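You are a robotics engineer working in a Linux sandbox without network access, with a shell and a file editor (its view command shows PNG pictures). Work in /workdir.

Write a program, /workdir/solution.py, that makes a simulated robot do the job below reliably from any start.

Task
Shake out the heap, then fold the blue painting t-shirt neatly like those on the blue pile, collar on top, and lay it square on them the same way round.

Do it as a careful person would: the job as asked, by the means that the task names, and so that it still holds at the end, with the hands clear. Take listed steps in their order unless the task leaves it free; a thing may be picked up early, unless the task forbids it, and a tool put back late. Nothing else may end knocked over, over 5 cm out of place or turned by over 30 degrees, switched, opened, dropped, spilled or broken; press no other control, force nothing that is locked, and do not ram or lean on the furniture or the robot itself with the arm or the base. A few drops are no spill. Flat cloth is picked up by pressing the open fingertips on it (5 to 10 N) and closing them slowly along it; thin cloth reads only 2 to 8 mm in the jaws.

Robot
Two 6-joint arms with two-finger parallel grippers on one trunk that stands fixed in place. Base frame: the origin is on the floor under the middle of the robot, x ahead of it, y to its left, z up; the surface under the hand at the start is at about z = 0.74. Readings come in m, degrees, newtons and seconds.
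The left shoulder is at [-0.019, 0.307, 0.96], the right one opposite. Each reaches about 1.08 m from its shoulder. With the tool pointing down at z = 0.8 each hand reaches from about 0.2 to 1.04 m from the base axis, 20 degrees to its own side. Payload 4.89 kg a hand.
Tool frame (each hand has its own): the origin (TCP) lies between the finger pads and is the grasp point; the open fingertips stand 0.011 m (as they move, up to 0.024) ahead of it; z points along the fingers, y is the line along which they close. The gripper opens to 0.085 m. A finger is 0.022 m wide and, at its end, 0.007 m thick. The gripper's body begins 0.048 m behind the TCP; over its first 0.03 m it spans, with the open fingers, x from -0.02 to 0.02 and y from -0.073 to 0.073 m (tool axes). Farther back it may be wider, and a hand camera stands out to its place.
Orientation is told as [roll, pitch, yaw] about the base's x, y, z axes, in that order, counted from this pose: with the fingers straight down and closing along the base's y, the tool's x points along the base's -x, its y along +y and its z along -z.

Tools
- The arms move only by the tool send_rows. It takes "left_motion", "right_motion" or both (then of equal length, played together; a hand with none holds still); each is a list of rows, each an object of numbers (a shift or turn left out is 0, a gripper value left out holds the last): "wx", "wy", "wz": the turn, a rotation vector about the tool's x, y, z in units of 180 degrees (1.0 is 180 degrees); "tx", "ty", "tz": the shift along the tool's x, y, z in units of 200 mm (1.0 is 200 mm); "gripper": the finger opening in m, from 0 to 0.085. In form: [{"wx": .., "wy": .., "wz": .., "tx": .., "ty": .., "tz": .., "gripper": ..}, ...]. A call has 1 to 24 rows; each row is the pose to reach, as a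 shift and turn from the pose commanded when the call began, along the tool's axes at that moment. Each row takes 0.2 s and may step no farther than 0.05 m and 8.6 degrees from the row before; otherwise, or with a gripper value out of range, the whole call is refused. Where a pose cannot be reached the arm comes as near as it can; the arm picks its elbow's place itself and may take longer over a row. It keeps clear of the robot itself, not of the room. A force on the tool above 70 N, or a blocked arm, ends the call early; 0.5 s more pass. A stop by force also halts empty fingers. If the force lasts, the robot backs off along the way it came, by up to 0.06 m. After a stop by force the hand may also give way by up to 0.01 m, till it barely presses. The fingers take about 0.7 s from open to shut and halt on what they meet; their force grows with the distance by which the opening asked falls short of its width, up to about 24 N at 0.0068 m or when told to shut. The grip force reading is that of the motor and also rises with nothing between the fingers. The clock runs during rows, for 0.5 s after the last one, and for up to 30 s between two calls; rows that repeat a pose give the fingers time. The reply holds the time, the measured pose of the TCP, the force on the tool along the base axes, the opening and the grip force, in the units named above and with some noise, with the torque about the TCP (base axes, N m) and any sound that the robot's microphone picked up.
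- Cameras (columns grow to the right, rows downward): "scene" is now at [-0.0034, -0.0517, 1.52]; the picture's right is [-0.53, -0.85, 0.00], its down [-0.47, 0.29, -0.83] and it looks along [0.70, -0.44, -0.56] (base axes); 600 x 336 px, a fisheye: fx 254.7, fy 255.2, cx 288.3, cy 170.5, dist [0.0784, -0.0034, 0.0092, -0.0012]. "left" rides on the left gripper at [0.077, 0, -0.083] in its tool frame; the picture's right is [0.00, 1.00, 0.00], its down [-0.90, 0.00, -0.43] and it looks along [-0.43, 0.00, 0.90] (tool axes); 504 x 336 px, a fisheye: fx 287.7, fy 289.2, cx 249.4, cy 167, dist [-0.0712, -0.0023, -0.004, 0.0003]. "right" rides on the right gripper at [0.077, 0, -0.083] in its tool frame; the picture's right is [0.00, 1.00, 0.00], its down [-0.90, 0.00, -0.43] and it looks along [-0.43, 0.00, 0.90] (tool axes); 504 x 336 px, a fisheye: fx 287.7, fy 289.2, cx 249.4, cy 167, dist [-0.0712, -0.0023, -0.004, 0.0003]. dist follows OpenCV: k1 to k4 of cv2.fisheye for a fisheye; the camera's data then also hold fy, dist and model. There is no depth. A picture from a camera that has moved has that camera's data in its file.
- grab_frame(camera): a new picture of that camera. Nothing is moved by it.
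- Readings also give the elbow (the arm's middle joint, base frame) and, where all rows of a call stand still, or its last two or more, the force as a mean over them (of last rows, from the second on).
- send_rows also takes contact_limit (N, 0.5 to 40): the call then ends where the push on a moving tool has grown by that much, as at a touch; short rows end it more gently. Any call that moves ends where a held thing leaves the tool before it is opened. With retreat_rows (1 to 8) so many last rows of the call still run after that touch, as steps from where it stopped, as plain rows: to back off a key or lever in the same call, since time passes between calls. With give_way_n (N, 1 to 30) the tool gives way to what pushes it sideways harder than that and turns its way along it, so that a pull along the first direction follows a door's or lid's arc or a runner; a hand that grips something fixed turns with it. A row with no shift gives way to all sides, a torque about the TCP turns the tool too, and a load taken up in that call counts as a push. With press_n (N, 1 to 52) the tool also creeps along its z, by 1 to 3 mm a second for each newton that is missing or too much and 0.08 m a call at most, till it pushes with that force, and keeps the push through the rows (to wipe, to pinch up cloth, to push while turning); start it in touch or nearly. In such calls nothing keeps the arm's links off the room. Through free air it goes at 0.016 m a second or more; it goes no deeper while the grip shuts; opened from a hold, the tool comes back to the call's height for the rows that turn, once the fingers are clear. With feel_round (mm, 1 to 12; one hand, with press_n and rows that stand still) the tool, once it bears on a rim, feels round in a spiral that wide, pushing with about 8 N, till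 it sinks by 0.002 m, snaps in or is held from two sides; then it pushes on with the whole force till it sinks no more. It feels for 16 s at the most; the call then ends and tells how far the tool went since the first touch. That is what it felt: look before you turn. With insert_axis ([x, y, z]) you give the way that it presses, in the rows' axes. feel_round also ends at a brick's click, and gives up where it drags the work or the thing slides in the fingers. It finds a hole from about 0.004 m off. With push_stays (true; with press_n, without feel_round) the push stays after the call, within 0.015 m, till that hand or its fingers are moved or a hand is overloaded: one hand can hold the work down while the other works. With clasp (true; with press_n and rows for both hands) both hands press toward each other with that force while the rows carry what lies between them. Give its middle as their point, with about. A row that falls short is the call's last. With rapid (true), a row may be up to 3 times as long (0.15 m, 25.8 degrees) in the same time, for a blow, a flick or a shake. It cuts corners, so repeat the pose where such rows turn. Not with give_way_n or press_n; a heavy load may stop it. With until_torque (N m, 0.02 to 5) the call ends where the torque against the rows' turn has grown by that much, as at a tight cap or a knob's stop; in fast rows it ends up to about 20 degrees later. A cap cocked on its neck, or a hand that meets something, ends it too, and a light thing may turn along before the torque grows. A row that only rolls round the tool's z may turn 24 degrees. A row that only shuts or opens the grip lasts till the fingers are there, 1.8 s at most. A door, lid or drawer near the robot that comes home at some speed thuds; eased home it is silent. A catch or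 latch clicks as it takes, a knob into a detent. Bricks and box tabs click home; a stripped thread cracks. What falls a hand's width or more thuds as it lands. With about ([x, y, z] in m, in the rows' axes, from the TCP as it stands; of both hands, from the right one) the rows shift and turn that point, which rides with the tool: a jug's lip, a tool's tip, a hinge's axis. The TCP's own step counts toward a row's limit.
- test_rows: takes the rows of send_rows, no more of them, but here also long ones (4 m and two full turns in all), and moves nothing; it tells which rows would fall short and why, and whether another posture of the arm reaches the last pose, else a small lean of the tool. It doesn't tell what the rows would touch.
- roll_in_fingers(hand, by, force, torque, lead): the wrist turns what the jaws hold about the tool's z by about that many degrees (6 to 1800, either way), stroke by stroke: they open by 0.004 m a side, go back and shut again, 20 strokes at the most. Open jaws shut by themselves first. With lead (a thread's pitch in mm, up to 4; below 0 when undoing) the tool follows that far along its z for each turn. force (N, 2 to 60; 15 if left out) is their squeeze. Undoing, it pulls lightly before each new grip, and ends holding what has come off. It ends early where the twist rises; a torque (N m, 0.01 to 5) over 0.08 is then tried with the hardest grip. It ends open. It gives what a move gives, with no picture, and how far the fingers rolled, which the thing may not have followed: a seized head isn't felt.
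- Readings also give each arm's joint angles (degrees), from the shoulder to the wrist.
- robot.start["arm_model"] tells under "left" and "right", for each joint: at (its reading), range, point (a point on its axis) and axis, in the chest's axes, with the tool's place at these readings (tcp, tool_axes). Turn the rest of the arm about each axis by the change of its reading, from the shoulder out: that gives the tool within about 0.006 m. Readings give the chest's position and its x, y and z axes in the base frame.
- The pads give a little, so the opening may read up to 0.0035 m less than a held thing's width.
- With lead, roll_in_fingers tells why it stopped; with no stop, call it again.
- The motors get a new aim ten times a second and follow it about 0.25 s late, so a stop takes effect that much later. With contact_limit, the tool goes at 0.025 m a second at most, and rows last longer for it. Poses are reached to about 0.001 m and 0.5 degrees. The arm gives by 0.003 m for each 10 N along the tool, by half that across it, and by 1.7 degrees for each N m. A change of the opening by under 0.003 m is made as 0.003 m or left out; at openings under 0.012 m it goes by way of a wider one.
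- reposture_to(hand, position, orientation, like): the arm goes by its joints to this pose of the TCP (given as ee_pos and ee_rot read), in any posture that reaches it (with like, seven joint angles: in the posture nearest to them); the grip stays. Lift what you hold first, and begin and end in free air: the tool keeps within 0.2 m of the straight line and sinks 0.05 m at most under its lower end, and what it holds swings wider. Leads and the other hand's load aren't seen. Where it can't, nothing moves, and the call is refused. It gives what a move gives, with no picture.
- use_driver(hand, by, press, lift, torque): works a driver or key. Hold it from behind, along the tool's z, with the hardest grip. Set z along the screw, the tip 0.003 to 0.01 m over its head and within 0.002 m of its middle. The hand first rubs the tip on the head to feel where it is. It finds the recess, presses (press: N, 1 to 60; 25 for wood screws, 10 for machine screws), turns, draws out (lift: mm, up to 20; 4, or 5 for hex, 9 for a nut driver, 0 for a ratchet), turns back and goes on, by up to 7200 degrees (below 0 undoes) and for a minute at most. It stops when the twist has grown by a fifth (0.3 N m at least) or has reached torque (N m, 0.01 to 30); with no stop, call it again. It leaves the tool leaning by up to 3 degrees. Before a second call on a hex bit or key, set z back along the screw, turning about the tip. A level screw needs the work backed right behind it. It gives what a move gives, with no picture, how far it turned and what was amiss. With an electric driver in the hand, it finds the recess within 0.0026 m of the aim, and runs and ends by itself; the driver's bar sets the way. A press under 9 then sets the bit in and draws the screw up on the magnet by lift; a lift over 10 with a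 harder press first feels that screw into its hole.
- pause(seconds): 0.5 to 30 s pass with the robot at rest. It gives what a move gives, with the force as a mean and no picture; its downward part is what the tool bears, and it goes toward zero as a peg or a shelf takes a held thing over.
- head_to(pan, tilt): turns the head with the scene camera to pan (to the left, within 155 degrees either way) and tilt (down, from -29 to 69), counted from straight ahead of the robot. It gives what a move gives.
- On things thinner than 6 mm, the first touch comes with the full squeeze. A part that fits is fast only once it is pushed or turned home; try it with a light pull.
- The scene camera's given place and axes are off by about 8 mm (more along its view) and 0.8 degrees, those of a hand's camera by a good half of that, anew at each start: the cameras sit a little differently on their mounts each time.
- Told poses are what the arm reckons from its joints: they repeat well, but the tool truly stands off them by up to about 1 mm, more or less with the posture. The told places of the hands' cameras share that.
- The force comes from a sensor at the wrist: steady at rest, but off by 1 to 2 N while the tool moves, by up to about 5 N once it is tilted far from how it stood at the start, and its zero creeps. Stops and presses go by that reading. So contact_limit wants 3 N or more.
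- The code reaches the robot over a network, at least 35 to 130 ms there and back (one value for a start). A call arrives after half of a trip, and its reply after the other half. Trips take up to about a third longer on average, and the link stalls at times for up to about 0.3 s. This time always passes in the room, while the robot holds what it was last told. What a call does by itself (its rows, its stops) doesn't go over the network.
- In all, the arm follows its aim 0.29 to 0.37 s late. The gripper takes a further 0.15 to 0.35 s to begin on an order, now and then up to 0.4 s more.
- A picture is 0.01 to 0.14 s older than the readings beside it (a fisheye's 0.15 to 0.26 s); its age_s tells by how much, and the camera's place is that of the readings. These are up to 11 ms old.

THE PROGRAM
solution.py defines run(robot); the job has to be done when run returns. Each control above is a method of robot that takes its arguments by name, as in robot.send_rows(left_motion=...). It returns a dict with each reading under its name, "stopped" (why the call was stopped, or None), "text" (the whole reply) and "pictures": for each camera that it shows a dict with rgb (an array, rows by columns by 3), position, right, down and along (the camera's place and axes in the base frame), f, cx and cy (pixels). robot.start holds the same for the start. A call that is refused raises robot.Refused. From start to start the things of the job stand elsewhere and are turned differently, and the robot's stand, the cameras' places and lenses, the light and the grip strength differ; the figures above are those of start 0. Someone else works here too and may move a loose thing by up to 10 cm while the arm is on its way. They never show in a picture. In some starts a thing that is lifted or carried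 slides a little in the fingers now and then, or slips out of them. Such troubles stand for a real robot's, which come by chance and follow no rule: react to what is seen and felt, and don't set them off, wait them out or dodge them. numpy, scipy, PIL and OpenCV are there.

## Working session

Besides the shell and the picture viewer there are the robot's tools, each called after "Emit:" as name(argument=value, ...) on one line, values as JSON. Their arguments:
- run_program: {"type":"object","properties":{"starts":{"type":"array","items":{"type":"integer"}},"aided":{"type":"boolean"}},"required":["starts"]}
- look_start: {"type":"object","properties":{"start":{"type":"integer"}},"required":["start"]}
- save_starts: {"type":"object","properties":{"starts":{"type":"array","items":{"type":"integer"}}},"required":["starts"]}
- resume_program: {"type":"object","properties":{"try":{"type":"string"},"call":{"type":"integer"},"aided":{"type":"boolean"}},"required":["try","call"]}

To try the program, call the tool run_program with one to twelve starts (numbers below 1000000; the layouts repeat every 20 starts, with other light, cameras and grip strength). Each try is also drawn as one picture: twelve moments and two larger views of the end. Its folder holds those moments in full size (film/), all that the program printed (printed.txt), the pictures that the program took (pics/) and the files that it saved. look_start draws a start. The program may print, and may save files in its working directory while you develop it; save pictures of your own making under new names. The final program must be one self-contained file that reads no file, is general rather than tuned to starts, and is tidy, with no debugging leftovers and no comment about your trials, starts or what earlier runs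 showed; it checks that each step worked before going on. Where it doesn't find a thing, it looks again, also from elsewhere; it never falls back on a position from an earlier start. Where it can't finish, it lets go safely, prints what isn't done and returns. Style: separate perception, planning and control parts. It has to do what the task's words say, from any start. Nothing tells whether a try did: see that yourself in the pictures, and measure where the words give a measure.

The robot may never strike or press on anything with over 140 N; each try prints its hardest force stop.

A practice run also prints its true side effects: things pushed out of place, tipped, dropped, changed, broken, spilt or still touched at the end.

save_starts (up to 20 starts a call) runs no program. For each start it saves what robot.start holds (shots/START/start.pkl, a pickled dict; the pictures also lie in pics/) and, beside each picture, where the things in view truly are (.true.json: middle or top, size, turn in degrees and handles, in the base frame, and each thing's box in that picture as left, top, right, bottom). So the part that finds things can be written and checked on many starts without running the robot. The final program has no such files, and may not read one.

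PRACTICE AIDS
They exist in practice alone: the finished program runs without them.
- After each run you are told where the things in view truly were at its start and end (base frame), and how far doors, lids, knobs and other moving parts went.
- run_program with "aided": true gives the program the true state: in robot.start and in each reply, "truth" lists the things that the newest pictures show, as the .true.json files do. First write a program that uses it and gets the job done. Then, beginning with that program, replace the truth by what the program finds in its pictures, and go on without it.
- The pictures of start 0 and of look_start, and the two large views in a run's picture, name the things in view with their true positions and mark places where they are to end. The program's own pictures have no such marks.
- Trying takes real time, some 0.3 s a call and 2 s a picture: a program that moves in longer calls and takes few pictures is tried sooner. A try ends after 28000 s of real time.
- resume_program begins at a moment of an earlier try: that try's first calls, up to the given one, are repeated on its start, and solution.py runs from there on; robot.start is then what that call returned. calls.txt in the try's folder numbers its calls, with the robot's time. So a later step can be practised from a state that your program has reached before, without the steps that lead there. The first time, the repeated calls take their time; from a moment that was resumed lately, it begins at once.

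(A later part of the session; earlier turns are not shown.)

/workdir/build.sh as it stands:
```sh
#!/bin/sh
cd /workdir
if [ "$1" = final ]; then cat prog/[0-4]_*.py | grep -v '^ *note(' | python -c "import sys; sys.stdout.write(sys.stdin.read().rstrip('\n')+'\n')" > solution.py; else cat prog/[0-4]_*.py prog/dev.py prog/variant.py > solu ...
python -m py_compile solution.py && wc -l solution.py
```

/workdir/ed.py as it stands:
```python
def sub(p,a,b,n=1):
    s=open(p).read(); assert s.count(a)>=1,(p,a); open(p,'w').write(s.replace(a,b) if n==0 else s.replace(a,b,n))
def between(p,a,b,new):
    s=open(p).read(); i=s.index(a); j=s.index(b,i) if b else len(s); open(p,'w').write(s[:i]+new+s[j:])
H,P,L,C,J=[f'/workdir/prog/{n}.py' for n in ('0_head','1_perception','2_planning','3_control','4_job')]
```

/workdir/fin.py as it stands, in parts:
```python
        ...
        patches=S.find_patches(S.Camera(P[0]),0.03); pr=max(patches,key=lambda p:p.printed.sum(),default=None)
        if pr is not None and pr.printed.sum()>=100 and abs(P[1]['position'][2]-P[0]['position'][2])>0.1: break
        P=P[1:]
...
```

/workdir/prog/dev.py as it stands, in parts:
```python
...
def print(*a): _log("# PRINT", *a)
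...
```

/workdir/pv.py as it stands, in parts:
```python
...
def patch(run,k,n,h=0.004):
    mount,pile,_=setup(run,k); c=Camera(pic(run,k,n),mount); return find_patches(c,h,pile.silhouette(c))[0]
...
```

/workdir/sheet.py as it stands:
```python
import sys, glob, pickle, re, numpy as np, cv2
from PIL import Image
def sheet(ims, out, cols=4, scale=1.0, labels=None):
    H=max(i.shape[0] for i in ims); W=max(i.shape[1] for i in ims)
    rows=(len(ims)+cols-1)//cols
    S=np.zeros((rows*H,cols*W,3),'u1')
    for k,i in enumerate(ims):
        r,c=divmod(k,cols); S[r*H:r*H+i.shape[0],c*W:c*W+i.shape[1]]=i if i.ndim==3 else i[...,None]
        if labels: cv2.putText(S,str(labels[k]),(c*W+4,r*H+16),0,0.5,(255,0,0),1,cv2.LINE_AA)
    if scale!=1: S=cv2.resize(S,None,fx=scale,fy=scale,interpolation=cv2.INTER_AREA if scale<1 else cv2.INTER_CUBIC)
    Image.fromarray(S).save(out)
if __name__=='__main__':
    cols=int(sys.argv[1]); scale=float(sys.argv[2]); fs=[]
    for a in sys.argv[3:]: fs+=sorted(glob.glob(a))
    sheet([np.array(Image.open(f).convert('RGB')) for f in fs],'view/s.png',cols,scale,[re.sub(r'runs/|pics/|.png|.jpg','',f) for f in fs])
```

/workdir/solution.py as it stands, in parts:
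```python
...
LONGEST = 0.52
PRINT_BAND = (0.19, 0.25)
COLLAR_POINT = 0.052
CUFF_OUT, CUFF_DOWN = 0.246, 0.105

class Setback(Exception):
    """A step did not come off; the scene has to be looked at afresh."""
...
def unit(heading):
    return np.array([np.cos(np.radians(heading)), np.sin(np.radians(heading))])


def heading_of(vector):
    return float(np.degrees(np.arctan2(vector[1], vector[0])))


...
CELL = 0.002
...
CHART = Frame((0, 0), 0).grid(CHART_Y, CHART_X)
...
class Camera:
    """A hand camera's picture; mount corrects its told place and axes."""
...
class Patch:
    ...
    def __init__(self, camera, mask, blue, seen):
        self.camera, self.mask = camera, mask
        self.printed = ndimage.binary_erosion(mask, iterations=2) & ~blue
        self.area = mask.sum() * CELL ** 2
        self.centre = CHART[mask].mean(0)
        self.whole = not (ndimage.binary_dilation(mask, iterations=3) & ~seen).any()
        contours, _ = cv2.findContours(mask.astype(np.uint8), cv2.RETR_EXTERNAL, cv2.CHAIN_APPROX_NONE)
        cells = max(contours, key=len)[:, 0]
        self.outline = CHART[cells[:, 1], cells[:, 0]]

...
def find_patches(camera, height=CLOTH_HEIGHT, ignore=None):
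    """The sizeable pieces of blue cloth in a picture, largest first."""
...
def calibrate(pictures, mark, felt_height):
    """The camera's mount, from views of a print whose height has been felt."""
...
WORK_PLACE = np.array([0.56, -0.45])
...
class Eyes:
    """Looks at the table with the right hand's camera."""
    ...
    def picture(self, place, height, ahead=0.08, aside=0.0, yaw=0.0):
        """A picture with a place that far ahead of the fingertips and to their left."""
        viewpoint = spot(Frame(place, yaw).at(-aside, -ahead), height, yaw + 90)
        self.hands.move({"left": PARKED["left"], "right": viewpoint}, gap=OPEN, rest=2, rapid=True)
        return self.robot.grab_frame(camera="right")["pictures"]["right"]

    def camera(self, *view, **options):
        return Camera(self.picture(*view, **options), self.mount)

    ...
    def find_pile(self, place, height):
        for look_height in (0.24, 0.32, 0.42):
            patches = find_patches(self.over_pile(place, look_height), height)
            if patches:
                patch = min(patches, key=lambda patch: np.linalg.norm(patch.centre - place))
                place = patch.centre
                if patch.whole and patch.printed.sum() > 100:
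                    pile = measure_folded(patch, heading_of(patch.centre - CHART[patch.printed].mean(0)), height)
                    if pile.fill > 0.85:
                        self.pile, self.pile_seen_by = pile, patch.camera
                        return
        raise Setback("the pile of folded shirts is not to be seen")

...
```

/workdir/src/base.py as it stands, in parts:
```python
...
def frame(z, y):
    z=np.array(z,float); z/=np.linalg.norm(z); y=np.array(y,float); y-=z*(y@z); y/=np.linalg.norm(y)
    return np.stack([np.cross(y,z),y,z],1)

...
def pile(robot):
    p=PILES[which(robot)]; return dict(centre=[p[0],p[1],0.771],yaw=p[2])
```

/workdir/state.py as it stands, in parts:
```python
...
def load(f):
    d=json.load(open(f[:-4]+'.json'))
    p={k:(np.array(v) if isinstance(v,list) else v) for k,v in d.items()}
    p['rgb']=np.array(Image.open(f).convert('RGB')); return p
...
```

View /workdir/view/s.png

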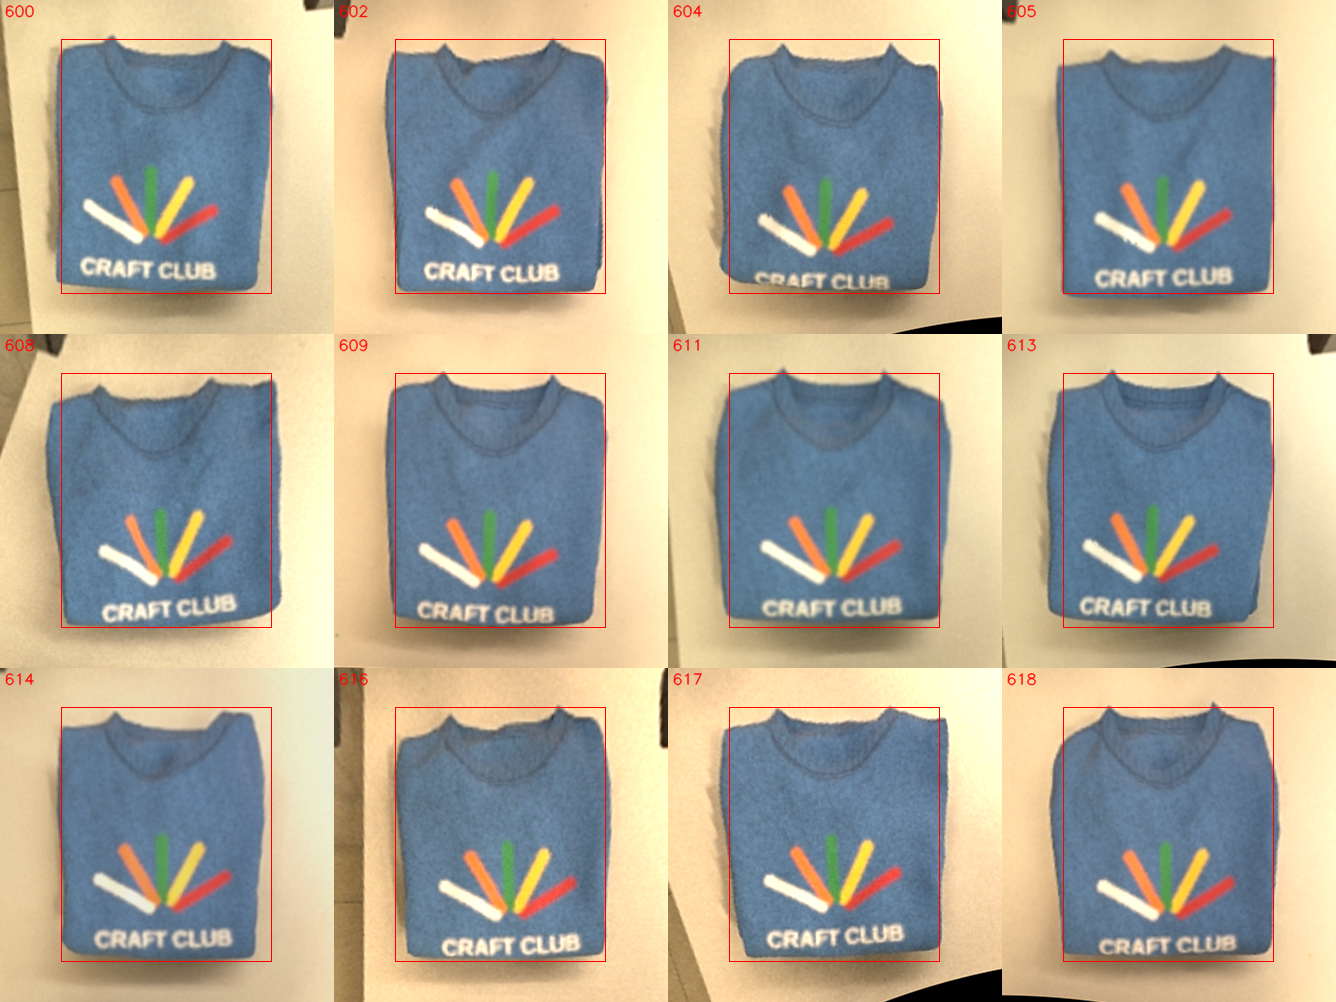

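View /workdir/view/s2.png

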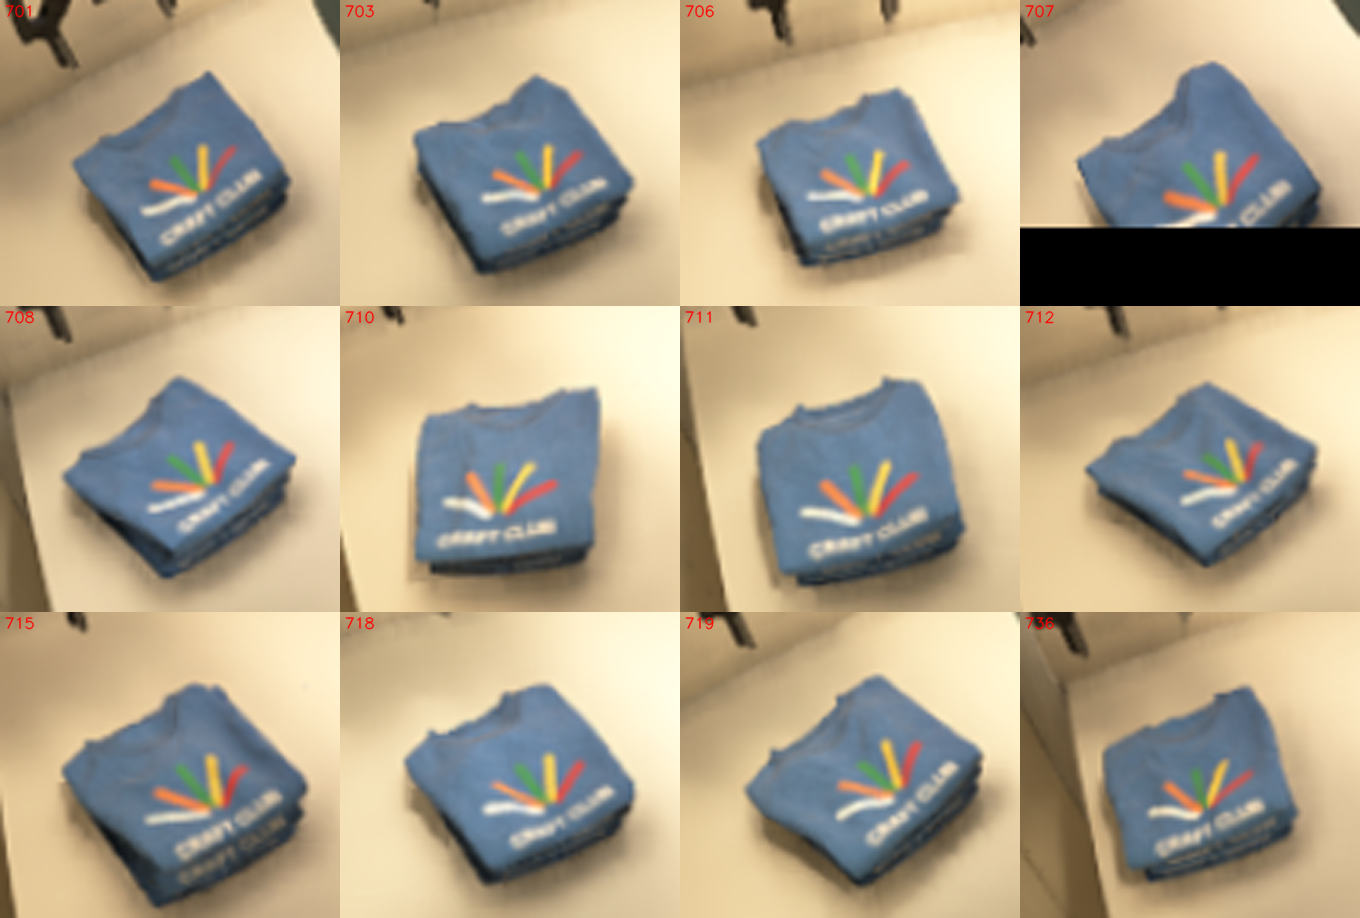

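```bash
cd /workdir; cmp solution.py runs/029_start736/solution.py && echo same; python - <<'EOF'
import glob, numpy as np
from state import load
import solution as S
from sheet import sheet
fs=[f for f in sorted(glob.glob('runs/029_start736/pics/*_right.png'))][1:17]
P=[load(f) for f in fs]
for f,p in list(zip(fs,P))[:9]:
    print(f[-13:],p['position'].round(2),[(q.centre.round(3).tolist(),int(q.printed.sum()),round(q.area,3),q.whole, S.CHART[q.printed].mean(0).round(3).tolist() if q.printed.any() else None) for q in S.find_patches(S.Camera(p),0.03)])
sheet([p['rgb'] for p in P],'view/s2.png',4,0.7,[f[-13:] for f in fs])
EOF
```

```text
same
002_right.png [ 0.37 -0.25  1.31] [([0.595, -0.365], 215, np.float64(0.026), True, [0.6, -0.323]), ([0.751, -0.038], 186, np.float64(0.013), False, [0.681, -0.028])]
016_right.png [ 0.37 -0.25  1.31] [([0.592, -0.367], 216, np.float64(0.027), True, [0.588, -0.316]), ([0.749, -0.039], 198, np.float64(0.012), False, [0.681, -0.028])]
029_right.png [ 0.51 -0.31  1.09] [([0.594, -0.368], 162, np.float64(0.026), True, [0.585, -0.312])]
031_right.png [ 0.33 -0.46  1.29] [([0.591, -0.374], 102, np.float64(0.028), True, [0.588, -0.309])]
034_right.png [ 0.47 -0.11  1.29] [([0.777, -0.003], 1288, np.float64(0.034), False, [0.726, -0.002]), ([0.593, -0.361], 257, np.float64(0.027), True, [0.584, -0.316])]
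036_right.png [ 0.53 -0.44  1.13] [([0.775, -0.005], 1469, np.float64(0.039), False, [0.725, 0.005]), ([0.594, -0.375], 76, np.float64(0.026), True, [0.586, -0.308])]
038_right.png [ 0.45 -0.22  1.05] [([0.59, -0.363], 267, np.float64(0.026), False, [0.585, -0.32]), ([0.733, -0.047], 268, np.float64(0.013), False, [0.68, -0.028])]
041_right.png [ 0.5  -0.1   1.31] [([0.78, 0.0], 1212, np.float64(0.035), False, [0.728, -0.001]), ([0.594, -0.361], 255, np.float64(0.027), True, [0.585, -0.317])]
050_right.png [ 0.65 -0.    1.08] [([0.781, 0.001], 1073, np.float64(0.035), True, [0.729, 0.002]), ([0.608, -0.333], 431, np.float64(0.017), False, [0.584, -0.321])]
```

View /workdir/view/s2.png

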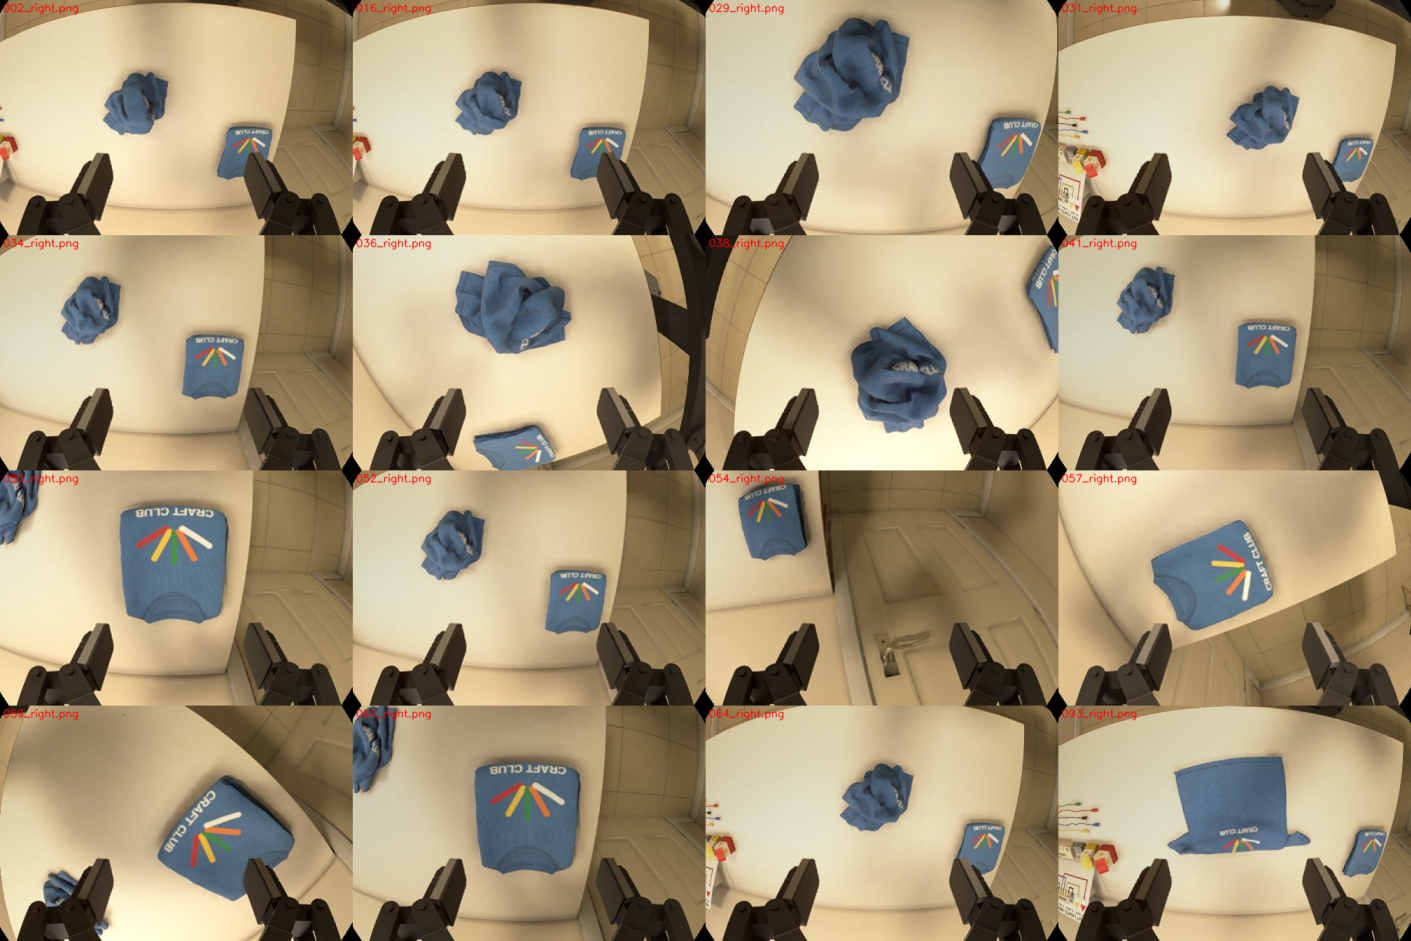

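```bash
cd /workdir && cat > sv.py <<'EOF'
import glob, numpy as np, cv2
from state import load
import solution as S
rows=[]
for d in sorted(glob.glob('runs/01[789]_start*')+glob.glob('runs/02[0-4]_start*')+glob.glob('runs/02[89]_start*')):
    fs=[f for f in sorted(glob.glob(d+'/pics/*_right.png'))][1:4]
    for i,f in enumerate(fs):
        p=load(f)
        if abs(p['position'][2]-1.31)>0.012: continue
        if i>0 and not (abs(p['position'][1]+0.1)<0.01): continue
        for q in S.find_patches(S.Camera(p),0.03):
            w,h=cv2.minAreaRect(q.outline.astype(np.float32))[1]
            rows.append((d[5:],i,'pile' if q.centre[1]>-0.22 else 'heap',int(q.printed.sum()),q.area/(w*h),q.area,q.whole))
import pickle; pickle.dump(rows,open('sv.pkl','wb'))
for kind in ('pile','heap'):
    R=[r for r in rows if r[2]==kind]
    print(kind,len(R),'printed',np.percentile([r[3] for r in R],[0,2,5,10,25,50,75,95,100]).astype(int),'fill',np.percentile([r[4] for r in R],[0,2,5,10,25,50,75,95,100]).round(2))
for r in sorted([r for r in rows if r[2]=='pile'],key=lambda r:r[3])[:45]: print(r[0],r[1],r[3],'%.2f %.3f'%r[4:6],r[6])
print([ (r[0],r[3],round(r[4],2)) for r in rows if r[2]=='pile' and r[1]>0])
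EOF
python sv.py
```

```text
pile 121 printed [   0  183  192  224 1098 1194 1304 1450 1545] fill [0.32 0.33 0.39 0.48 0.66 0.79 0.86 0.9  0.92]
heap 121 printed [  0   0   0   0   0   0 153 217 604] fill [0.69 0.72 0.73 0.73 0.74 0.74 0.75 0.75 0.75]
024_start536 0 0 0.32 0.011 False
019_start105 0 173 0.57 0.022 False
028_start605 0 182 0.53 0.020 False
020_start222 0 185 0.58 0.022 False
029_start736 0 186 0.34 0.013 False
021_start305 0 187 0.53 0.021 False
022_start416 0 192 0.39 0.014 False
017_start16 0 197 0.32 0.013 False
018_start16 0 197 0.32 0.013 False
028_start616 0 198 0.35 0.013 False
022_start408 0 205 0.43 0.016 False
024_start506 0 221 0.70 0.025 False
020_start216 0 224 0.39 0.015 False
029_start706 0 226 0.69 0.026 False
019_start108 0 251 0.41 0.015 False
028_start608 0 299 0.48 0.018 False
023_start2 0 312 0.59 0.022 False
023_start5 0 315 0.59 0.023 False
029_start708 0 316 0.50 0.019 False
017_start8 0 321 0.46 0.017 False
018_start8 0 321 0.46 0.017 False
023_start8 0 323 0.46 0.018 False
022_start402 0 327 0.60 0.022 False
021_start302 0 359 0.54 0.021 False
022_start405 0 362 0.56 0.022 False
019_start102 0 382 0.53 0.021 False
028_start602 0 424 0.55 0.021 False
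029_start718 0 998 0.90 0.034 False
028_start613 0 1078 0.83 0.032 False
019_start110 0 1096 0.77 0.030 False
022_start411 0 1098 0.80 0.031 False
023_start3 0 1110 0.86 0.033 False
017_start3 0 1114 0.86 0.033 False
018_start3 0 1114 0.86 0.033 False
020_start206 0 1118 0.92 0.034 False
023_start10 0 1122 0.77 0.030 False
019_start104 0 1127 0.79 0.031 False
021_start311 0 1131 0.79 0.030 False
024_start510 0 1136 0.77 0.031 False
024_start507 0 1141 0.74 0.029 False
022_start413 0 1142 0.80 0.032 False
020_start224 0 1143 0.79 0.031 False
029_start710 0 1144 0.76 0.030 False
017_start17 0 1145 0.74 0.029 False
018_start17 0 1145 0.74 0.029 False
[('024_start536', 1191, np.float64(0.9))]
```

```bash
cd /workdir && cp solution.py old/solution_029.py && cp -r prog old/prog_029 && sed -n '/^class Eyes/,$p' prog/3_control.py | head -45; sed -n 1,16p prog/3_control.py; python - <<'EOF'
s=open('fin.py').read()
s=s.replace("pr.printed.sum()>=100 and abs(P[1]['position'][2]-P[0]['position'][2])>0.1: break","pr.printed.sum()>=100 and pr.centre[1]>-0.22 and P[0]['position'][2]>1.3 and abs(P[1]['position'][2]-P[0]['position'][2])>0.1: break")
open('fin.py','w').write(s)
EOF
python fin.py 029 | tail -2
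```

```text
class Eyes:
    """Looks at the table with the right hand's camera."""

    def __init__(self, robot, hands):
        self.robot, self.hands = robot, hands
        self.mount = np.zeros(6)
        self.pile = self.pile_seen_by = None
        self.shirt_place = None

    def picture(self, place, height, ahead=0.08, aside=0.0, yaw=0.0):
        """A picture with a place that far ahead of the fingertips and to their left."""
        viewpoint = spot(Frame(place, yaw).at(-aside, -ahead), height, yaw + 90)
        self.hands.move({"left": PARKED["left"], "right": viewpoint}, gap=OPEN, rest=2, rapid=True)
        return self.robot.grab_frame(camera="right")["pictures"]["right"]

    def camera(self, *view, **options):
        return Camera(self.picture(*view, **options), self.mount)

    def over_pile(self, place, height):
        return self.camera(place, height, max(0.03, place[0] - CLEAR_OF_SHELF))

    def survey(self):
        """Finds the pile and the heap, and corrects the camera's mount with views of the pile's print."""
        for place in ((0.53, -0.25), (0.66, -0.1), (0.66, -0.45), (0.5, 0.0)):
            patches = find_patches(self.camera(place, 0.46), 0.03)
            printed = max(patches, key=lambda patch: patch.printed.sum(), default=None)
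            if printed is None or printed.printed.sum() < 100:
                continue
            mark = CHART[printed.printed].mean(0)
            height = self.hands.feel_height("right", mark + 0.02 * unit(heading_of(printed.centre - mark)), 0.065)
            views = ((0.24, 0.0, 0.0, 0), (0.44, 0.18, 0.15, 0), (0.44, 0.04, -0.2, 0),
                     (0.28, 0.06, 0.0, 65), (0.2, 0.08, 0.06, -55))
            mount = calibrate([self.picture(mark, *view) for view in views], mark, height)
            if mount is not None:
                self.mount = mount
                others = [patch.centre for patch in patches if patch is not printed]
                self.shirt_place = others[0] if others else WORK_PLACE
                self.find_pile(printed.centre, height)
                return
        raise Setback("the pile of folded shirts is not to be seen")

    def find_pile(self, place, height):
        for look_height in (0.24, 0.32, 0.42):
            patches = find_patches(self.over_pile(place, look_height), height)
            if patches:
# ------------------------------------------------------------------- control

OPEN = 0.085
PARKED = {"left": spot((0.42, 0.34), 0.33, 90), "right": spot((0.5, -0.62), 0.36, 90)}
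PINCH_FORCE = 6
SLIDE_FORCE = 5
SHOVE_FORCE = 7
FEEL_FORCE = 7
PILE_GIVE = 0.004
EMPTY_GAP = 0.0006
FIRM_GAP = 0.0014
MAX_MISS = 0.01
CLEAR_OF_SHELF = 0.7


class Hands:
719 pile 0.188 x 0.228 package 0.196 x 0.224 edges vs pile L +0.013 R +0.007 far -0.003 near -0.001 sticks out 0.010 print off +0.004 +0.001 turn +2 fill 0.95
736 pile 0.186 x 0.226 package 0.192 x 0.220 edges vs pile L +0.008 R +0.001 far -0.004 near -0.007 sticks out 0.004 print off +0.004 -0.000 turn +2 fill 0.89
```

View /workdir/view/s.png

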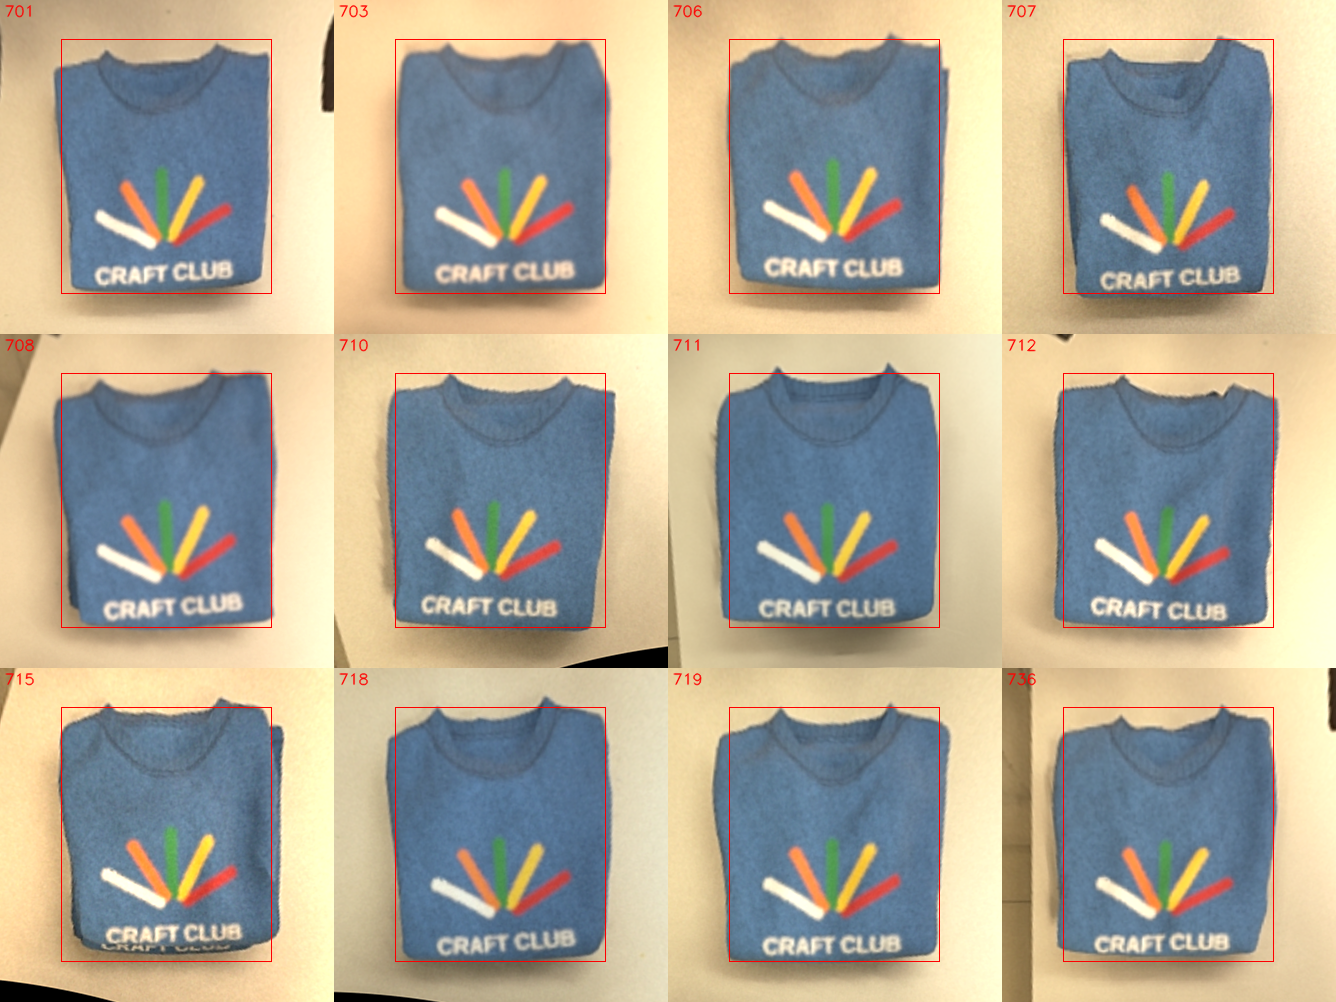

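```bash
cd /workdir && cat > e30.py <<'EOF'
from ed import *
between(C,'    def survey(self):','    def find_pile(','''    def search(self):
        """Sightings of blue cloth from one place after another; the first shows the most print, and is the pile."""
        patches = []
        for place in SEARCH_PLACES:
            patches += find_patches(self.camera(place, 0.46), 0.03)
            patches.sort(key=lambda patch: -patch.print_area)
            if patches and patches[0].print_area > WHOLE_PRINT:
                break
        if not patches or patches[0].print_area < SOME_PRINT:
            raise Setback("the pile of folded shirts is not to be seen")
        return patches

    def survey(self):
        """Finds the pile and the heap, and corrects the camera's mount with views of the pile's print."""
        pile, *others = self.search()
        mark = CHART[pile.printed].mean(0)
        height = self.hands.feel_height("right", mark + 0.02 * unit(heading_of(pile.centre - mark)), 0.065)
        views = ((0.24, 0.0, 0.0, 0), (0.44, 0.18, 0.15, 0), (0.44, 0.04, -0.2, 0),
                 (0.28, 0.06, 0.0, 65), (0.2, 0.08, 0.06, -55))
        mount = calibrate([self.picture(mark, *view) for view in views], mark, height)
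        if mount is None:
            raise Setback("the views of the pile's print do not agree")
        self.mount = mount
        elsewhere = (patch.centre for patch in others if np.linalg.norm(patch.centre - pile.centre) > 0.15)
        self.shirt_place = next(elsewhere, WORK_PLACE)
        self.find_pile(pile.centre, height)

''')
sub(C,'CLEAR_OF_SHELF = 0.7\n','CLEAR_OF_SHELF = 0.7\nSEARCH_PLACES = ((0.53, -0.25), (0.66, -0.1), (0.66, -0.45), (0.5, 0.0))\n')
sub(C,'patch.whole and patch.printed.sum() > 100','patch.whole and patch.print_area > SOME_PRINT')
sub(J,'patch.printed.sum() > 100','patch.print_area > SOME_PRINT')
sub(P,'''        self.area = mask.sum() * CELL ** 2
''','''        self.area = mask.sum() * CELL ** 2
        self.print_area = self.printed.sum() * CELL ** 2
''')
sub(H,'PRINT_BAND = (0.19, 0.25)\n','PRINT_BAND = (0.19, 0.25)\nSOME_PRINT, WHOLE_PRINT = 0.0004, 0.0032  # square metres\n')
EOF
python e30.py; ./build.sh final; diff old/solution_029.py solution.py; awk 'length>120' solution.py; grep -n "printed.sum" solution.py
python - <<'EOF'
# replay the survey on the saved pictures of two tries that needed a second view
import glob, numpy as np
from state import load
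import solution as S
for d,idx in (('runs/029_start736',[1,8,9,10,11,12,13,14]),('runs/024_start536',[1,2,3,4,5,6,7,8]),('runs/029_start701',[1,2,3,4,5,6,7])):
    fs=sorted(glob.glob(d+'/pics/*_right.png')); it=iter(load(fs[i]) for i in idx)
    class R:
        def grab_frame(s,camera): return {'pictures':{'right':next(it)}}
    class H:
        def move(s,*a,**k): pass
        def feel_height(s,h,p,m): print('  feel at',p.round(3)); return 0.042
    e=S.Eyes(R(),H()); e.survey(); print(d,e.pile.frame.origin.round(3),round(e.pile.frame.heading,1),e.shirt_place.round(3))
EOF
```

```text
1415 solution.py
21a22
> SOME_PRINT, WHOLE_PRINT = 0.0004, 0.0032  # square metres
135a137
>         self.print_area = self.printed.sum() * CELL ** 2
894a897
> SEARCH_PLACES = ((0.53, -0.25), (0.66, -0.1), (0.66, -0.45), (0.5, 0.0))
1070a1074,1085
>     def search(self):
>         """Sightings of blue cloth from one place after another; the first shows the most print, and is the pile."""
>         patches = []
>         for place in SEARCH_PLACES:
>             patches += find_patches(self.camera(place, 0.46), 0.03)
>             patches.sort(key=lambda patch: -patch.print_area)
>             if patches and patches[0].print_area > WHOLE_PRINT:
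>                 break
>         if not patches or patches[0].print_area < SOME_PRINT:
>             raise Setback("the pile of folded shirts is not to be seen")
>         return patches
> 
1073,1089c1088,1099
<         for place in ((0.53, -0.25), (0.66, -0.1), (0.66, -0.45), (0.5, 0.0)):
<             patches = find_patches(self.camera(place, 0.46), 0.03)
<             printed = max(patches, key=lambda patch: patch.printed.sum(), default=None)
<             if printed is None or printed.printed.sum() < 100:
<                 continue
<             mark = CHART[printed.printed].mean(0)
<             height = self.hands.feel_height("right", mark + 0.02 * unit(heading_of(printed.centre - mark)), 0.065)
<             views = ((0.24, 0.0, 0.0, 0), (0.44, 0.18, 0.15, 0), (0.44, 0.04, -0.2, 0),
<                      (0.28, 0.06, 0.0, 65), (0.2, 0.08, 0.06, -55))
<             mount = calibrate([self.picture(mark, *view) for view in views], mark, height)
<             if mount is not None:
<                 self.mount = mount
<                 others = [patch.centre for patch in patches if patch is not printed]
<                 self.shirt_place = others[0] if others else WORK_PLACE
<                 self.find_pile(printed.centre, height)
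<                 return
<         raise Setback("the pile of folded shirts is not to be seen")
---
>         pile, *others = self.search()
>         mark = CHART[pile.printed].mean(0)
>         height = self.hands.feel_height("right", mark + 0.02 * unit(heading_of(pile.centre - mark)), 0.065)
>         views = ((0.24, 0.0, 0.0, 0), (0.44, 0.18, 0.15, 0), (0.44, 0.04, -0.2, 0),
>                  (0.28, 0.06, 0.0, 65), (0.2, 0.08, 0.06, -55))
>         mount = calibrate([self.picture(mark, *view) for view in views], mark, height)
>         if mount is None:
>             raise Setback("the views of the pile's print do not agree")
>         self.mount = mount
>         elsewhere = (patch.centre for patch in others if np.linalg.norm(patch.centre - pile.centre) > 0.15)
>         self.shirt_place = next(elsewhere, WORK_PLACE)
>         self.find_pile(pile.centre, height)
1097c1107
<                 if patch.whole and patch.printed.sum() > 100:
---
>                 if patch.whole and patch.print_area > SOME_PRINT:
1214c1224
<             yield plan_hem_hold(patch, hem, patch.printed.sum() > 100, bite), "laid"
---
>             yield plan_hem_hold(patch, hem, patch.print_area > SOME_PRINT, bite), "laid"
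137:        self.print_area = self.printed.sum() * CELL ** 2
  feel at [ 0.748 -0.001]
runs/029_start736 [ 0.775 -0.003] 0.0 [ 0.594 -0.361]
  feel at [ 0.747 -0.007]
runs/024_start536 [ 0.777 -0.003] 0.4 [ 0.593 -0.366]
  feel at [ 0.769 -0.125]
runs/029_start701 [ 0.804 -0.124] 2.5 [ 0.585 -0.377]
```

Emit:
run_program(starts=[800,802,804,805,806,808,809,813,814,815,816,817])

```text
start 800: the program ran to its end; ended at 315 s after 159 calls; force stops 0; side effects: none; picture: runs/030_start800/film.png
truly, at the start (base frame, m): blue painting t-shirt middle [0.592, -0.39, 0.772], its own corners (two of the hem, then the upper outer ends) [[0.671, -0.384, 0.741], [0.599, -0.393, 0.741], [0.543, -0.291, 0.741], [0.647, -0.466, 0.741]], the middle of its top edge [0.508, -0.366, 0.745], 20% lying open; folded blue t-shirt middle [0.705, -0.018, 0.771], turned -97.0 degrees; folded blue t-shirt middle [0.715, -0.022, 0.75], turned -99.0 degrees
truly, at the end (base frame, m): blue painting t-shirt middle [0.695, -0.017, 0.794], its own corners (two of the hem, then the upper outer ends) [[0.778, -0.023, 0.798], [0.779, -0.038, 0.796], [0.693, -0.006, 0.789], [0.719, -0.029, 0.802]], the middle of its top edge [0.801, -0.032, 0.785], 26% lying open; folded blue t-shirt middle [0.705, -0.018, 0.771], turned -97.0 degrees; folded blue t-shirt middle [0.715, -0.022, 0.75], turned -99.0 degrees; light switch rocker middle [1.084, -0.05, 1.193], turned to 7.0 degrees (shut -7.0, open 7.0)
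truly, parts that move: door lever turns from 0 (shut) to 40 (open) degrees: -0 at the start, -0 to -0 on the way, -0 at the end; light switch rocker turns from -7 (shut) to 7 (open) degrees: 7 at the start, 7 to 7 on the way, 7 at the end
Trying again: the fingers have too little of the cloth

start 802: the program ran to its end; ended at 299 s after 154 calls; force stops 0; side effects: none; picture: runs/030_start802/film.png
truly, at the start (base frame, m): blue painting t-shirt middle [0.592, -0.39, 0.772], its own corners (two of the hem, then the upper outer ends) [[0.671, -0.384, 0.741], [0.599, -0.393, 0.741], [0.543, -0.291, 0.741], [0.647, -0.466, 0.741]], the middle of its top edge [0.508, -0.366, 0.745], 20% lying open; folded blue t-shirt middle [0.788, -0.062, 0.771], turned -79.0 degrees; folded blue t-shirt middle [0.799, -0.05, 0.75], turned -82.0 degrees
truly, at the end (base frame, m): blue painting t-shirt middle [0.779, -0.063, 0.793], its own corners (two of the hem, then the upper outer ends) [[0.865, -0.04, 0.793], [0.864, -0.058, 0.793], [0.786, -0.061, 0.793], [0.812, -0.067, 0.797]], the middle of its top edge [0.883, -0.037, 0.783], 28% lying open; folded blue t-shirt middle [0.788, -0.062, 0.771], turned -79.0 degrees; folded blue t-shirt middle [0.799, -0.05, 0.75], turned -82.0 degrees
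truly, parts that move: light switch rocker turns from -7 (shut) to 7 (open) degrees: 7 at the start, 7 to 7 on the way, 7 at the end; door lever turns from 0 (shut) to 40 (open) degrees: -0 at the start, -0 to -0 on the way, -0 at the end

start 804: the program ran to its end; ended at 723 s after 334 calls; force stops 0; side effects: none; picture: runs/030_start804/film.png
truly, at the start (base frame, m): blue painting t-shirt middle [0.598, -0.369, 0.772], its own corners (two of the hem, then the upper outer ends) [[0.519, -0.376, 0.741], [0.591, -0.367, 0.741], [0.647, -0.468, 0.741], [0.543, -0.294, 0.741]], the middle of its top edge [0.682, -0.394, 0.745], 20% lying open; folded blue t-shirt middle [0.663, -0.058, 0.771], turned -105.0 degrees; folded blue t-shirt middle [0.672, -0.058, 0.75], turned -108.0 degrees
truly, at the end (base frame, m): blue painting t-shirt middle [0.648, -0.055, 0.794], its own corners (two of the hem, then the upper outer ends) [[0.704, -0.066, 0.796], [0.71, -0.087, 0.785], [0.663, -0.048, 0.786], [0.668, -0.101, 0.802]], the middle of its top edge [0.759, -0.079, 0.783], 28% lying open; folded blue t-shirt middle [0.663, -0.058, 0.771], turned -105.0 degrees; folded blue t-shirt middle [0.672, -0.058, 0.75], turned -108.0 degrees
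Starting over: the first side is not folded straight
Trying again: the cloth is not in the fingers

start 805: the program ran to its end; ended at 288 s after 148 calls; force stops 0; side effects: none; picture: runs/030_start805/film.png
truly, at the start (base frame, m): blue painting t-shirt middle [0.592, -0.39, 0.772], its own corners (two of the hem, then the upper outer ends) [[0.671, -0.384, 0.741], [0.599, -0.393, 0.741], [0.543, -0.291, 0.741], [0.647, -0.466, 0.741]], the middle of its top edge [0.508, -0.366, 0.745], 20% lying open; folded blue t-shirt middle [0.75, -0.061, 0.771], turned -84.0 degrees; folded blue t-shirt middle [0.762, -0.053, 0.75], turned -87.0 degrees
truly, at the end (base frame, m): blue painting t-shirt middle [0.739, -0.064, 0.794], its own corners (two of the hem, then the upper outer ends) [[0.826, -0.033, 0.792], [0.83, -0.084, 0.794], [0.734, -0.052, 0.797], [0.778, -0.081, 0.793]], the middle of its top edge [0.854, -0.046, 0.783], 27% lying open; folded blue t-shirt middle [0.75, -0.061, 0.771], turned -84.0 degrees; folded blue t-shirt middle [0.762, -0.053, 0.75], turned -87.0 degrees
truly, parts that move: light switch rocker turns from -7 (shut) to 7 (open) degrees: 7 at the start, 7 to 7 on the way, 7 at the end; door lever turns from 0 (shut) to 40 (open) degrees: -0 at the start, -0 to -0 on the way, -0 at the end

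start 806: the program ran to its end; ended at 270 s after 133 calls; force stops 0; side effects: none; picture: runs/030_start806/film.png
truly, at the start (base frame, m): blue painting t-shirt middle [0.592, -0.39, 0.772], its own corners (two of the hem, then the upper outer ends) [[0.671, -0.384, 0.741], [0.599, -0.393, 0.741], [0.543, -0.291, 0.741], [0.647, -0.466, 0.741]], the middle of its top edge [0.508, -0.366, 0.745], 20% lying open
truly, at the end (base frame, m): blue painting t-shirt middle [0.78, -0.117, 0.793], its own corners (two of the hem, then the upper outer ends) [[0.869, -0.103, 0.793], [0.868, -0.139, 0.792], [0.787, -0.107, 0.787], [0.809, -0.139, 0.797]], the middle of its top edge [0.89, -0.11, 0.785], 29% lying open; folded blue t-shirt middle [0.794, -0.119, 0.771], turned -87.0 degrees; folded blue t-shirt middle [0.806, -0.114, 0.75], turned -89.0 degrees; light switch rocker middle [1.084, -0.05, 1.193], turned to 7.0 degrees (shut -7.0, open 7.0)
truly, parts that move: light switch rocker turns from -7 (shut) to 7 (open) degrees: 7 at the start, 7 to 7 on the way, 7 at the end; door lever turns from 0 (shut) to 40 (open) degrees: -0 at the start, -0 to -0 on the way, -0 at the end

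start 808: the program ran to its end; ended at 321 s after 154 calls; force stops 0; side effects: none; picture: runs/030_start808/film.png
truly, at the start (base frame, m): blue painting t-shirt middle [0.592, -0.39, 0.772], its own corners (two of the hem, then the upper outer ends) [[0.671, -0.384, 0.741], [0.599, -0.393, 0.741], [0.543, -0.291, 0.741], [0.647, -0.466, 0.741]], the middle of its top edge [0.508, -0.366, 0.745], 20% lying open
truly, at the end (base frame, m): blue painting t-shirt middle [0.759, -0.041, 0.793], its own corners (two of the hem, then the upper outer ends) [[0.83, 0.005, 0.792], [0.844, -0.034, 0.796], [0.768, -0.023, 0.796], [0.809, -0.056, 0.795]], the middle of its top edge [0.869, -0.007, 0.783], 29% lying open; folded blue t-shirt middle [0.773, -0.039, 0.771], turned -70.0 degrees; folded blue t-shirt middle [0.782, -0.03, 0.75], turned -72.0 degrees
truly, parts that move: door lever turns from 0 (shut) to 40 (open) degrees: -0 at the start, -0 to -0 on the way, -0 at the end
Trying again: the cloth is not in the fingers

start 809: the program ran to its end; ended at 299 s after 153 calls; force stops 0; side effects: none; picture: runs/030_start809/film.png
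truly, at the start (base frame, m): blue painting t-shirt middle [0.598, -0.369, 0.772], its own corners (two of the hem, then the upper outer ends) [[0.519, -0.376, 0.741], [0.591, -0.367, 0.741], [0.647, -0.468, 0.741], [0.543, -0.294, 0.741]], the middle of its top edge [0.682, -0.394, 0.745], 20% lying open; folded blue t-shirt middle [0.659, -0.066, 0.771], turned -79.0 degrees; folded blue t-shirt middle [0.669, -0.054, 0.75], turned -82.0 degrees
truly, at the end (base frame, m): blue painting t-shirt middle [0.642, -0.073, 0.793], its own corners (two of the hem, then the upper outer ends) [[0.726, -0.049, 0.786], [0.725, -0.063, 0.79], [0.641, -0.06, 0.789], [0.67, -0.096, 0.799]], the middle of its top edge [0.758, -0.046, 0.783], 29% lying open; folded blue t-shirt middle [0.659, -0.066, 0.771], turned -79.0 degrees; folded blue t-shirt middle [0.669, -0.054, 0.75], turned -82.0 degrees

start 813: the program ran to its end; ended at 295 s after 146 calls; force stops 0; side effects: none; picture: runs/030_start813/film.png
truly, at the start (base frame, m): blue painting t-shirt middle [0.598, -0.369, 0.772], its own corners (two of the hem, then the upper outer ends) [[0.519, -0.376, 0.741], [0.591, -0.367, 0.741], [0.647, -0.468, 0.741], [0.543, -0.294, 0.741]], the middle of its top edge [0.682, -0.394, 0.745], 20% lying open; folded blue t-shirt middle [0.655, -0.052, 0.771], turned -97.0 degrees; folded blue t-shirt middle [0.664, -0.056, 0.75], turned -100.0 degrees
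truly, at the end (base frame, m): blue painting t-shirt middle [0.639, -0.05, 0.794], its own corners (two of the hem, then the upper outer ends) [[0.727, -0.033, 0.789], [0.72, -0.052, 0.79], [0.657, -0.019, 0.794], [0.667, -0.083, 0.798]], the middle of its top edge [0.757, -0.055, 0.783], 27% lying open; folded blue t-shirt middle [0.655, -0.052, 0.771], turned -97.0 degrees; folded blue t-shirt middle [0.664, -0.056, 0.75], turned -100.0 degrees

start 814: the program ran to its end; ended at 266 s after 133 calls; force stops 0; side effects: none; picture: runs/030_start814/film.png
truly, at the start (base frame, m): blue painting t-shirt middle [0.592, -0.39, 0.772], its own corners (two of the hem, then the upper outer ends) [[0.671, -0.384, 0.741], [0.599, -0.393, 0.741], [0.543, -0.291, 0.741], [0.647, -0.466, 0.741]], the middle of its top edge [0.508, -0.366, 0.745], 20% lying open; folded blue t-shirt middle [0.673, -0.077, 0.771], turned -88.0 degrees; folded blue t-shirt middle [0.683, -0.073, 0.75], turned -91.0 degrees
truly, at the end (base frame, m): blue painting t-shirt middle [0.661, -0.08, 0.792], its own corners (two of the hem, then the upper outer ends) [[0.75, -0.065, 0.791], [0.748, -0.108, 0.791], [0.685, -0.048, 0.794], [0.698, -0.112, 0.795]], the middle of its top edge [0.768, -0.073, 0.783], 27% lying open; folded blue t-shirt middle [0.673, -0.077, 0.771], turned -88.0 degrees; folded blue t-shirt middle [0.683, -0.073, 0.75], turned -91.0 degrees

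start 815: the program ran to its end; ended at 300 s after 154 calls; force stops 0; side effects: none; picture: runs/030_start815/film.png
truly, at the start (base frame, m): blue painting t-shirt middle [0.592, -0.39, 0.772], its own corners (two of the hem, then the upper outer ends) [[0.671, -0.384, 0.741], [0.599, -0.393, 0.741], [0.543, -0.291, 0.741], [0.647, -0.466, 0.741]], the middle of its top edge [0.508, -0.366, 0.745], 20% lying open; folded blue t-shirt middle [0.656, -0.06, 0.771], turned -74.0 degrees; folded blue t-shirt middle [0.665, -0.048, 0.75], turned -76.0 degrees
truly, at the end (base frame, m): blue painting t-shirt middle [0.646, -0.06, 0.793], its own corners (two of the hem, then the upper outer ends) [[0.724, -0.03, 0.793], [0.739, -0.053, 0.792], [0.637, -0.045, 0.794], [0.669, -0.031, 0.796]], the middle of its top edge [0.751, -0.031, 0.783], 27% lying open; folded blue t-shirt middle [0.656, -0.06, 0.771], turned -74.0 degrees; folded blue t-shirt middle [0.665, -0.048, 0.75], turned -76.0 degrees

start 816: the program ran to its end; ended at 267 s after 127 calls; force stops 0; side effects: none; picture: runs/030_start816/film.png
truly, at the start (base frame, m): blue painting t-shirt middle [0.598, -0.369, 0.772], its own corners (two of the hem, then the upper outer ends) [[0.519, -0.376, 0.741], [0.591, -0.367, 0.741], [0.647, -0.468, 0.741], [0.543, -0.294, 0.741]], the middle of its top edge [0.682, -0.394, 0.745], 20% lying open; folded blue t-shirt middle [0.781, -0.004, 0.771], turned -91.0 degrees; folded blue t-shirt middle [0.791, -0.001, 0.75], turned -93.0 degrees
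truly, at the end (base frame, m): blue painting t-shirt middle [0.773, 0.002, 0.794], its own corners (two of the hem, then the upper outer ends) [[0.833, 0.0, 0.787], [0.835, -0.034, 0.787], [0.808, 0.044, 0.798], [0.782, -0.03, 0.795]], the middle of its top edge [0.888, -0.006, 0.783], 27% lying open; folded blue t-shirt middle [0.781, -0.004, 0.771], turned -91.0 degrees; folded blue t-shirt middle [0.791, -0.001, 0.75], turned -93.0 degrees; light switch rocker middle [1.084, -0.05, 1.193], turned to 7.0 degrees (shut -7.0, open 7.0)
truly, parts that move: light switch rocker turns from -7 (shut) to 7 (open) degrees: 7 at the start, 7 to 7 on the way, 7 at the end; door lever turns from 0 (shut) to 40 (open) degrees: -0 at the start, -0 to -0 on the way, -0 at the end

start 817: the program ran to its end; ended at 1429 s after 725 calls; force stops 0; side effects: none; picture: runs/030_start817/film.png
truly, at the start (base frame, m): blue painting t-shirt middle [0.592, -0.39, 0.772], its own corners (two of the hem, then the upper outer ends) [[0.671, -0.384, 0.741], [0.599, -0.393, 0.741], [0.543, -0.291, 0.741], [0.647, -0.466, 0.741]], the middle of its top edge [0.508, -0.366, 0.745], 20% lying open; folded blue t-shirt middle [0.679, -0.044, 0.771], turned -111.0 degrees; folded blue t-shirt middle [0.688, -0.04, 0.75], turned -114.0 degrees
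truly, at the end (base frame, m): blue painting t-shirt middle [0.576, -0.485, 0.746], its own corners (two of the hem, then the upper outer ends) [[0.376, -0.653, 0.742], [0.341, -0.372, 0.748], [0.666, -0.378, 0.762], [0.686, -0.621, 0.741]], the middle of its top edge [0.765, -0.451, 0.742], 85% lying open
truly, parts that move: door lever turns from 0 (shut) to 40 (open) degrees: -0 at the start, -0 to -0 on the way, -0 at the end; light switch rocker turns from -7 (shut) to 7 (open) degrees: 7 at the start, 7 to 7 on the way, 7 at the end
Starting over: it lies askew
Trying again: the cloth is not in the fingers
Starting over: the shoulders do not lie flat
Starting over: the strip does not lie in line with the pile
Trying again: the cloth is not in the fingers
Starting over: the shoulders do not lie flat
Trying again: the cloth is not in the fingers
Trying again: the cloth is not in the fingers
Trying again: the cloth is not in the fingers
Starting over: the shoulders do not lie flat
Trying again: the cloth is not in the fingers
Trying again: the cloth is not in the fingers
Starting over: the shoulders do not lie flat
Trying again: the cloth is not in the fingers
Trying again: the cloth is not in the fingers
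Trying again: the cloth is not in the fingers
Starting over: the shoulders do not lie flat
Not done: the shirt is not folded and stacked
```

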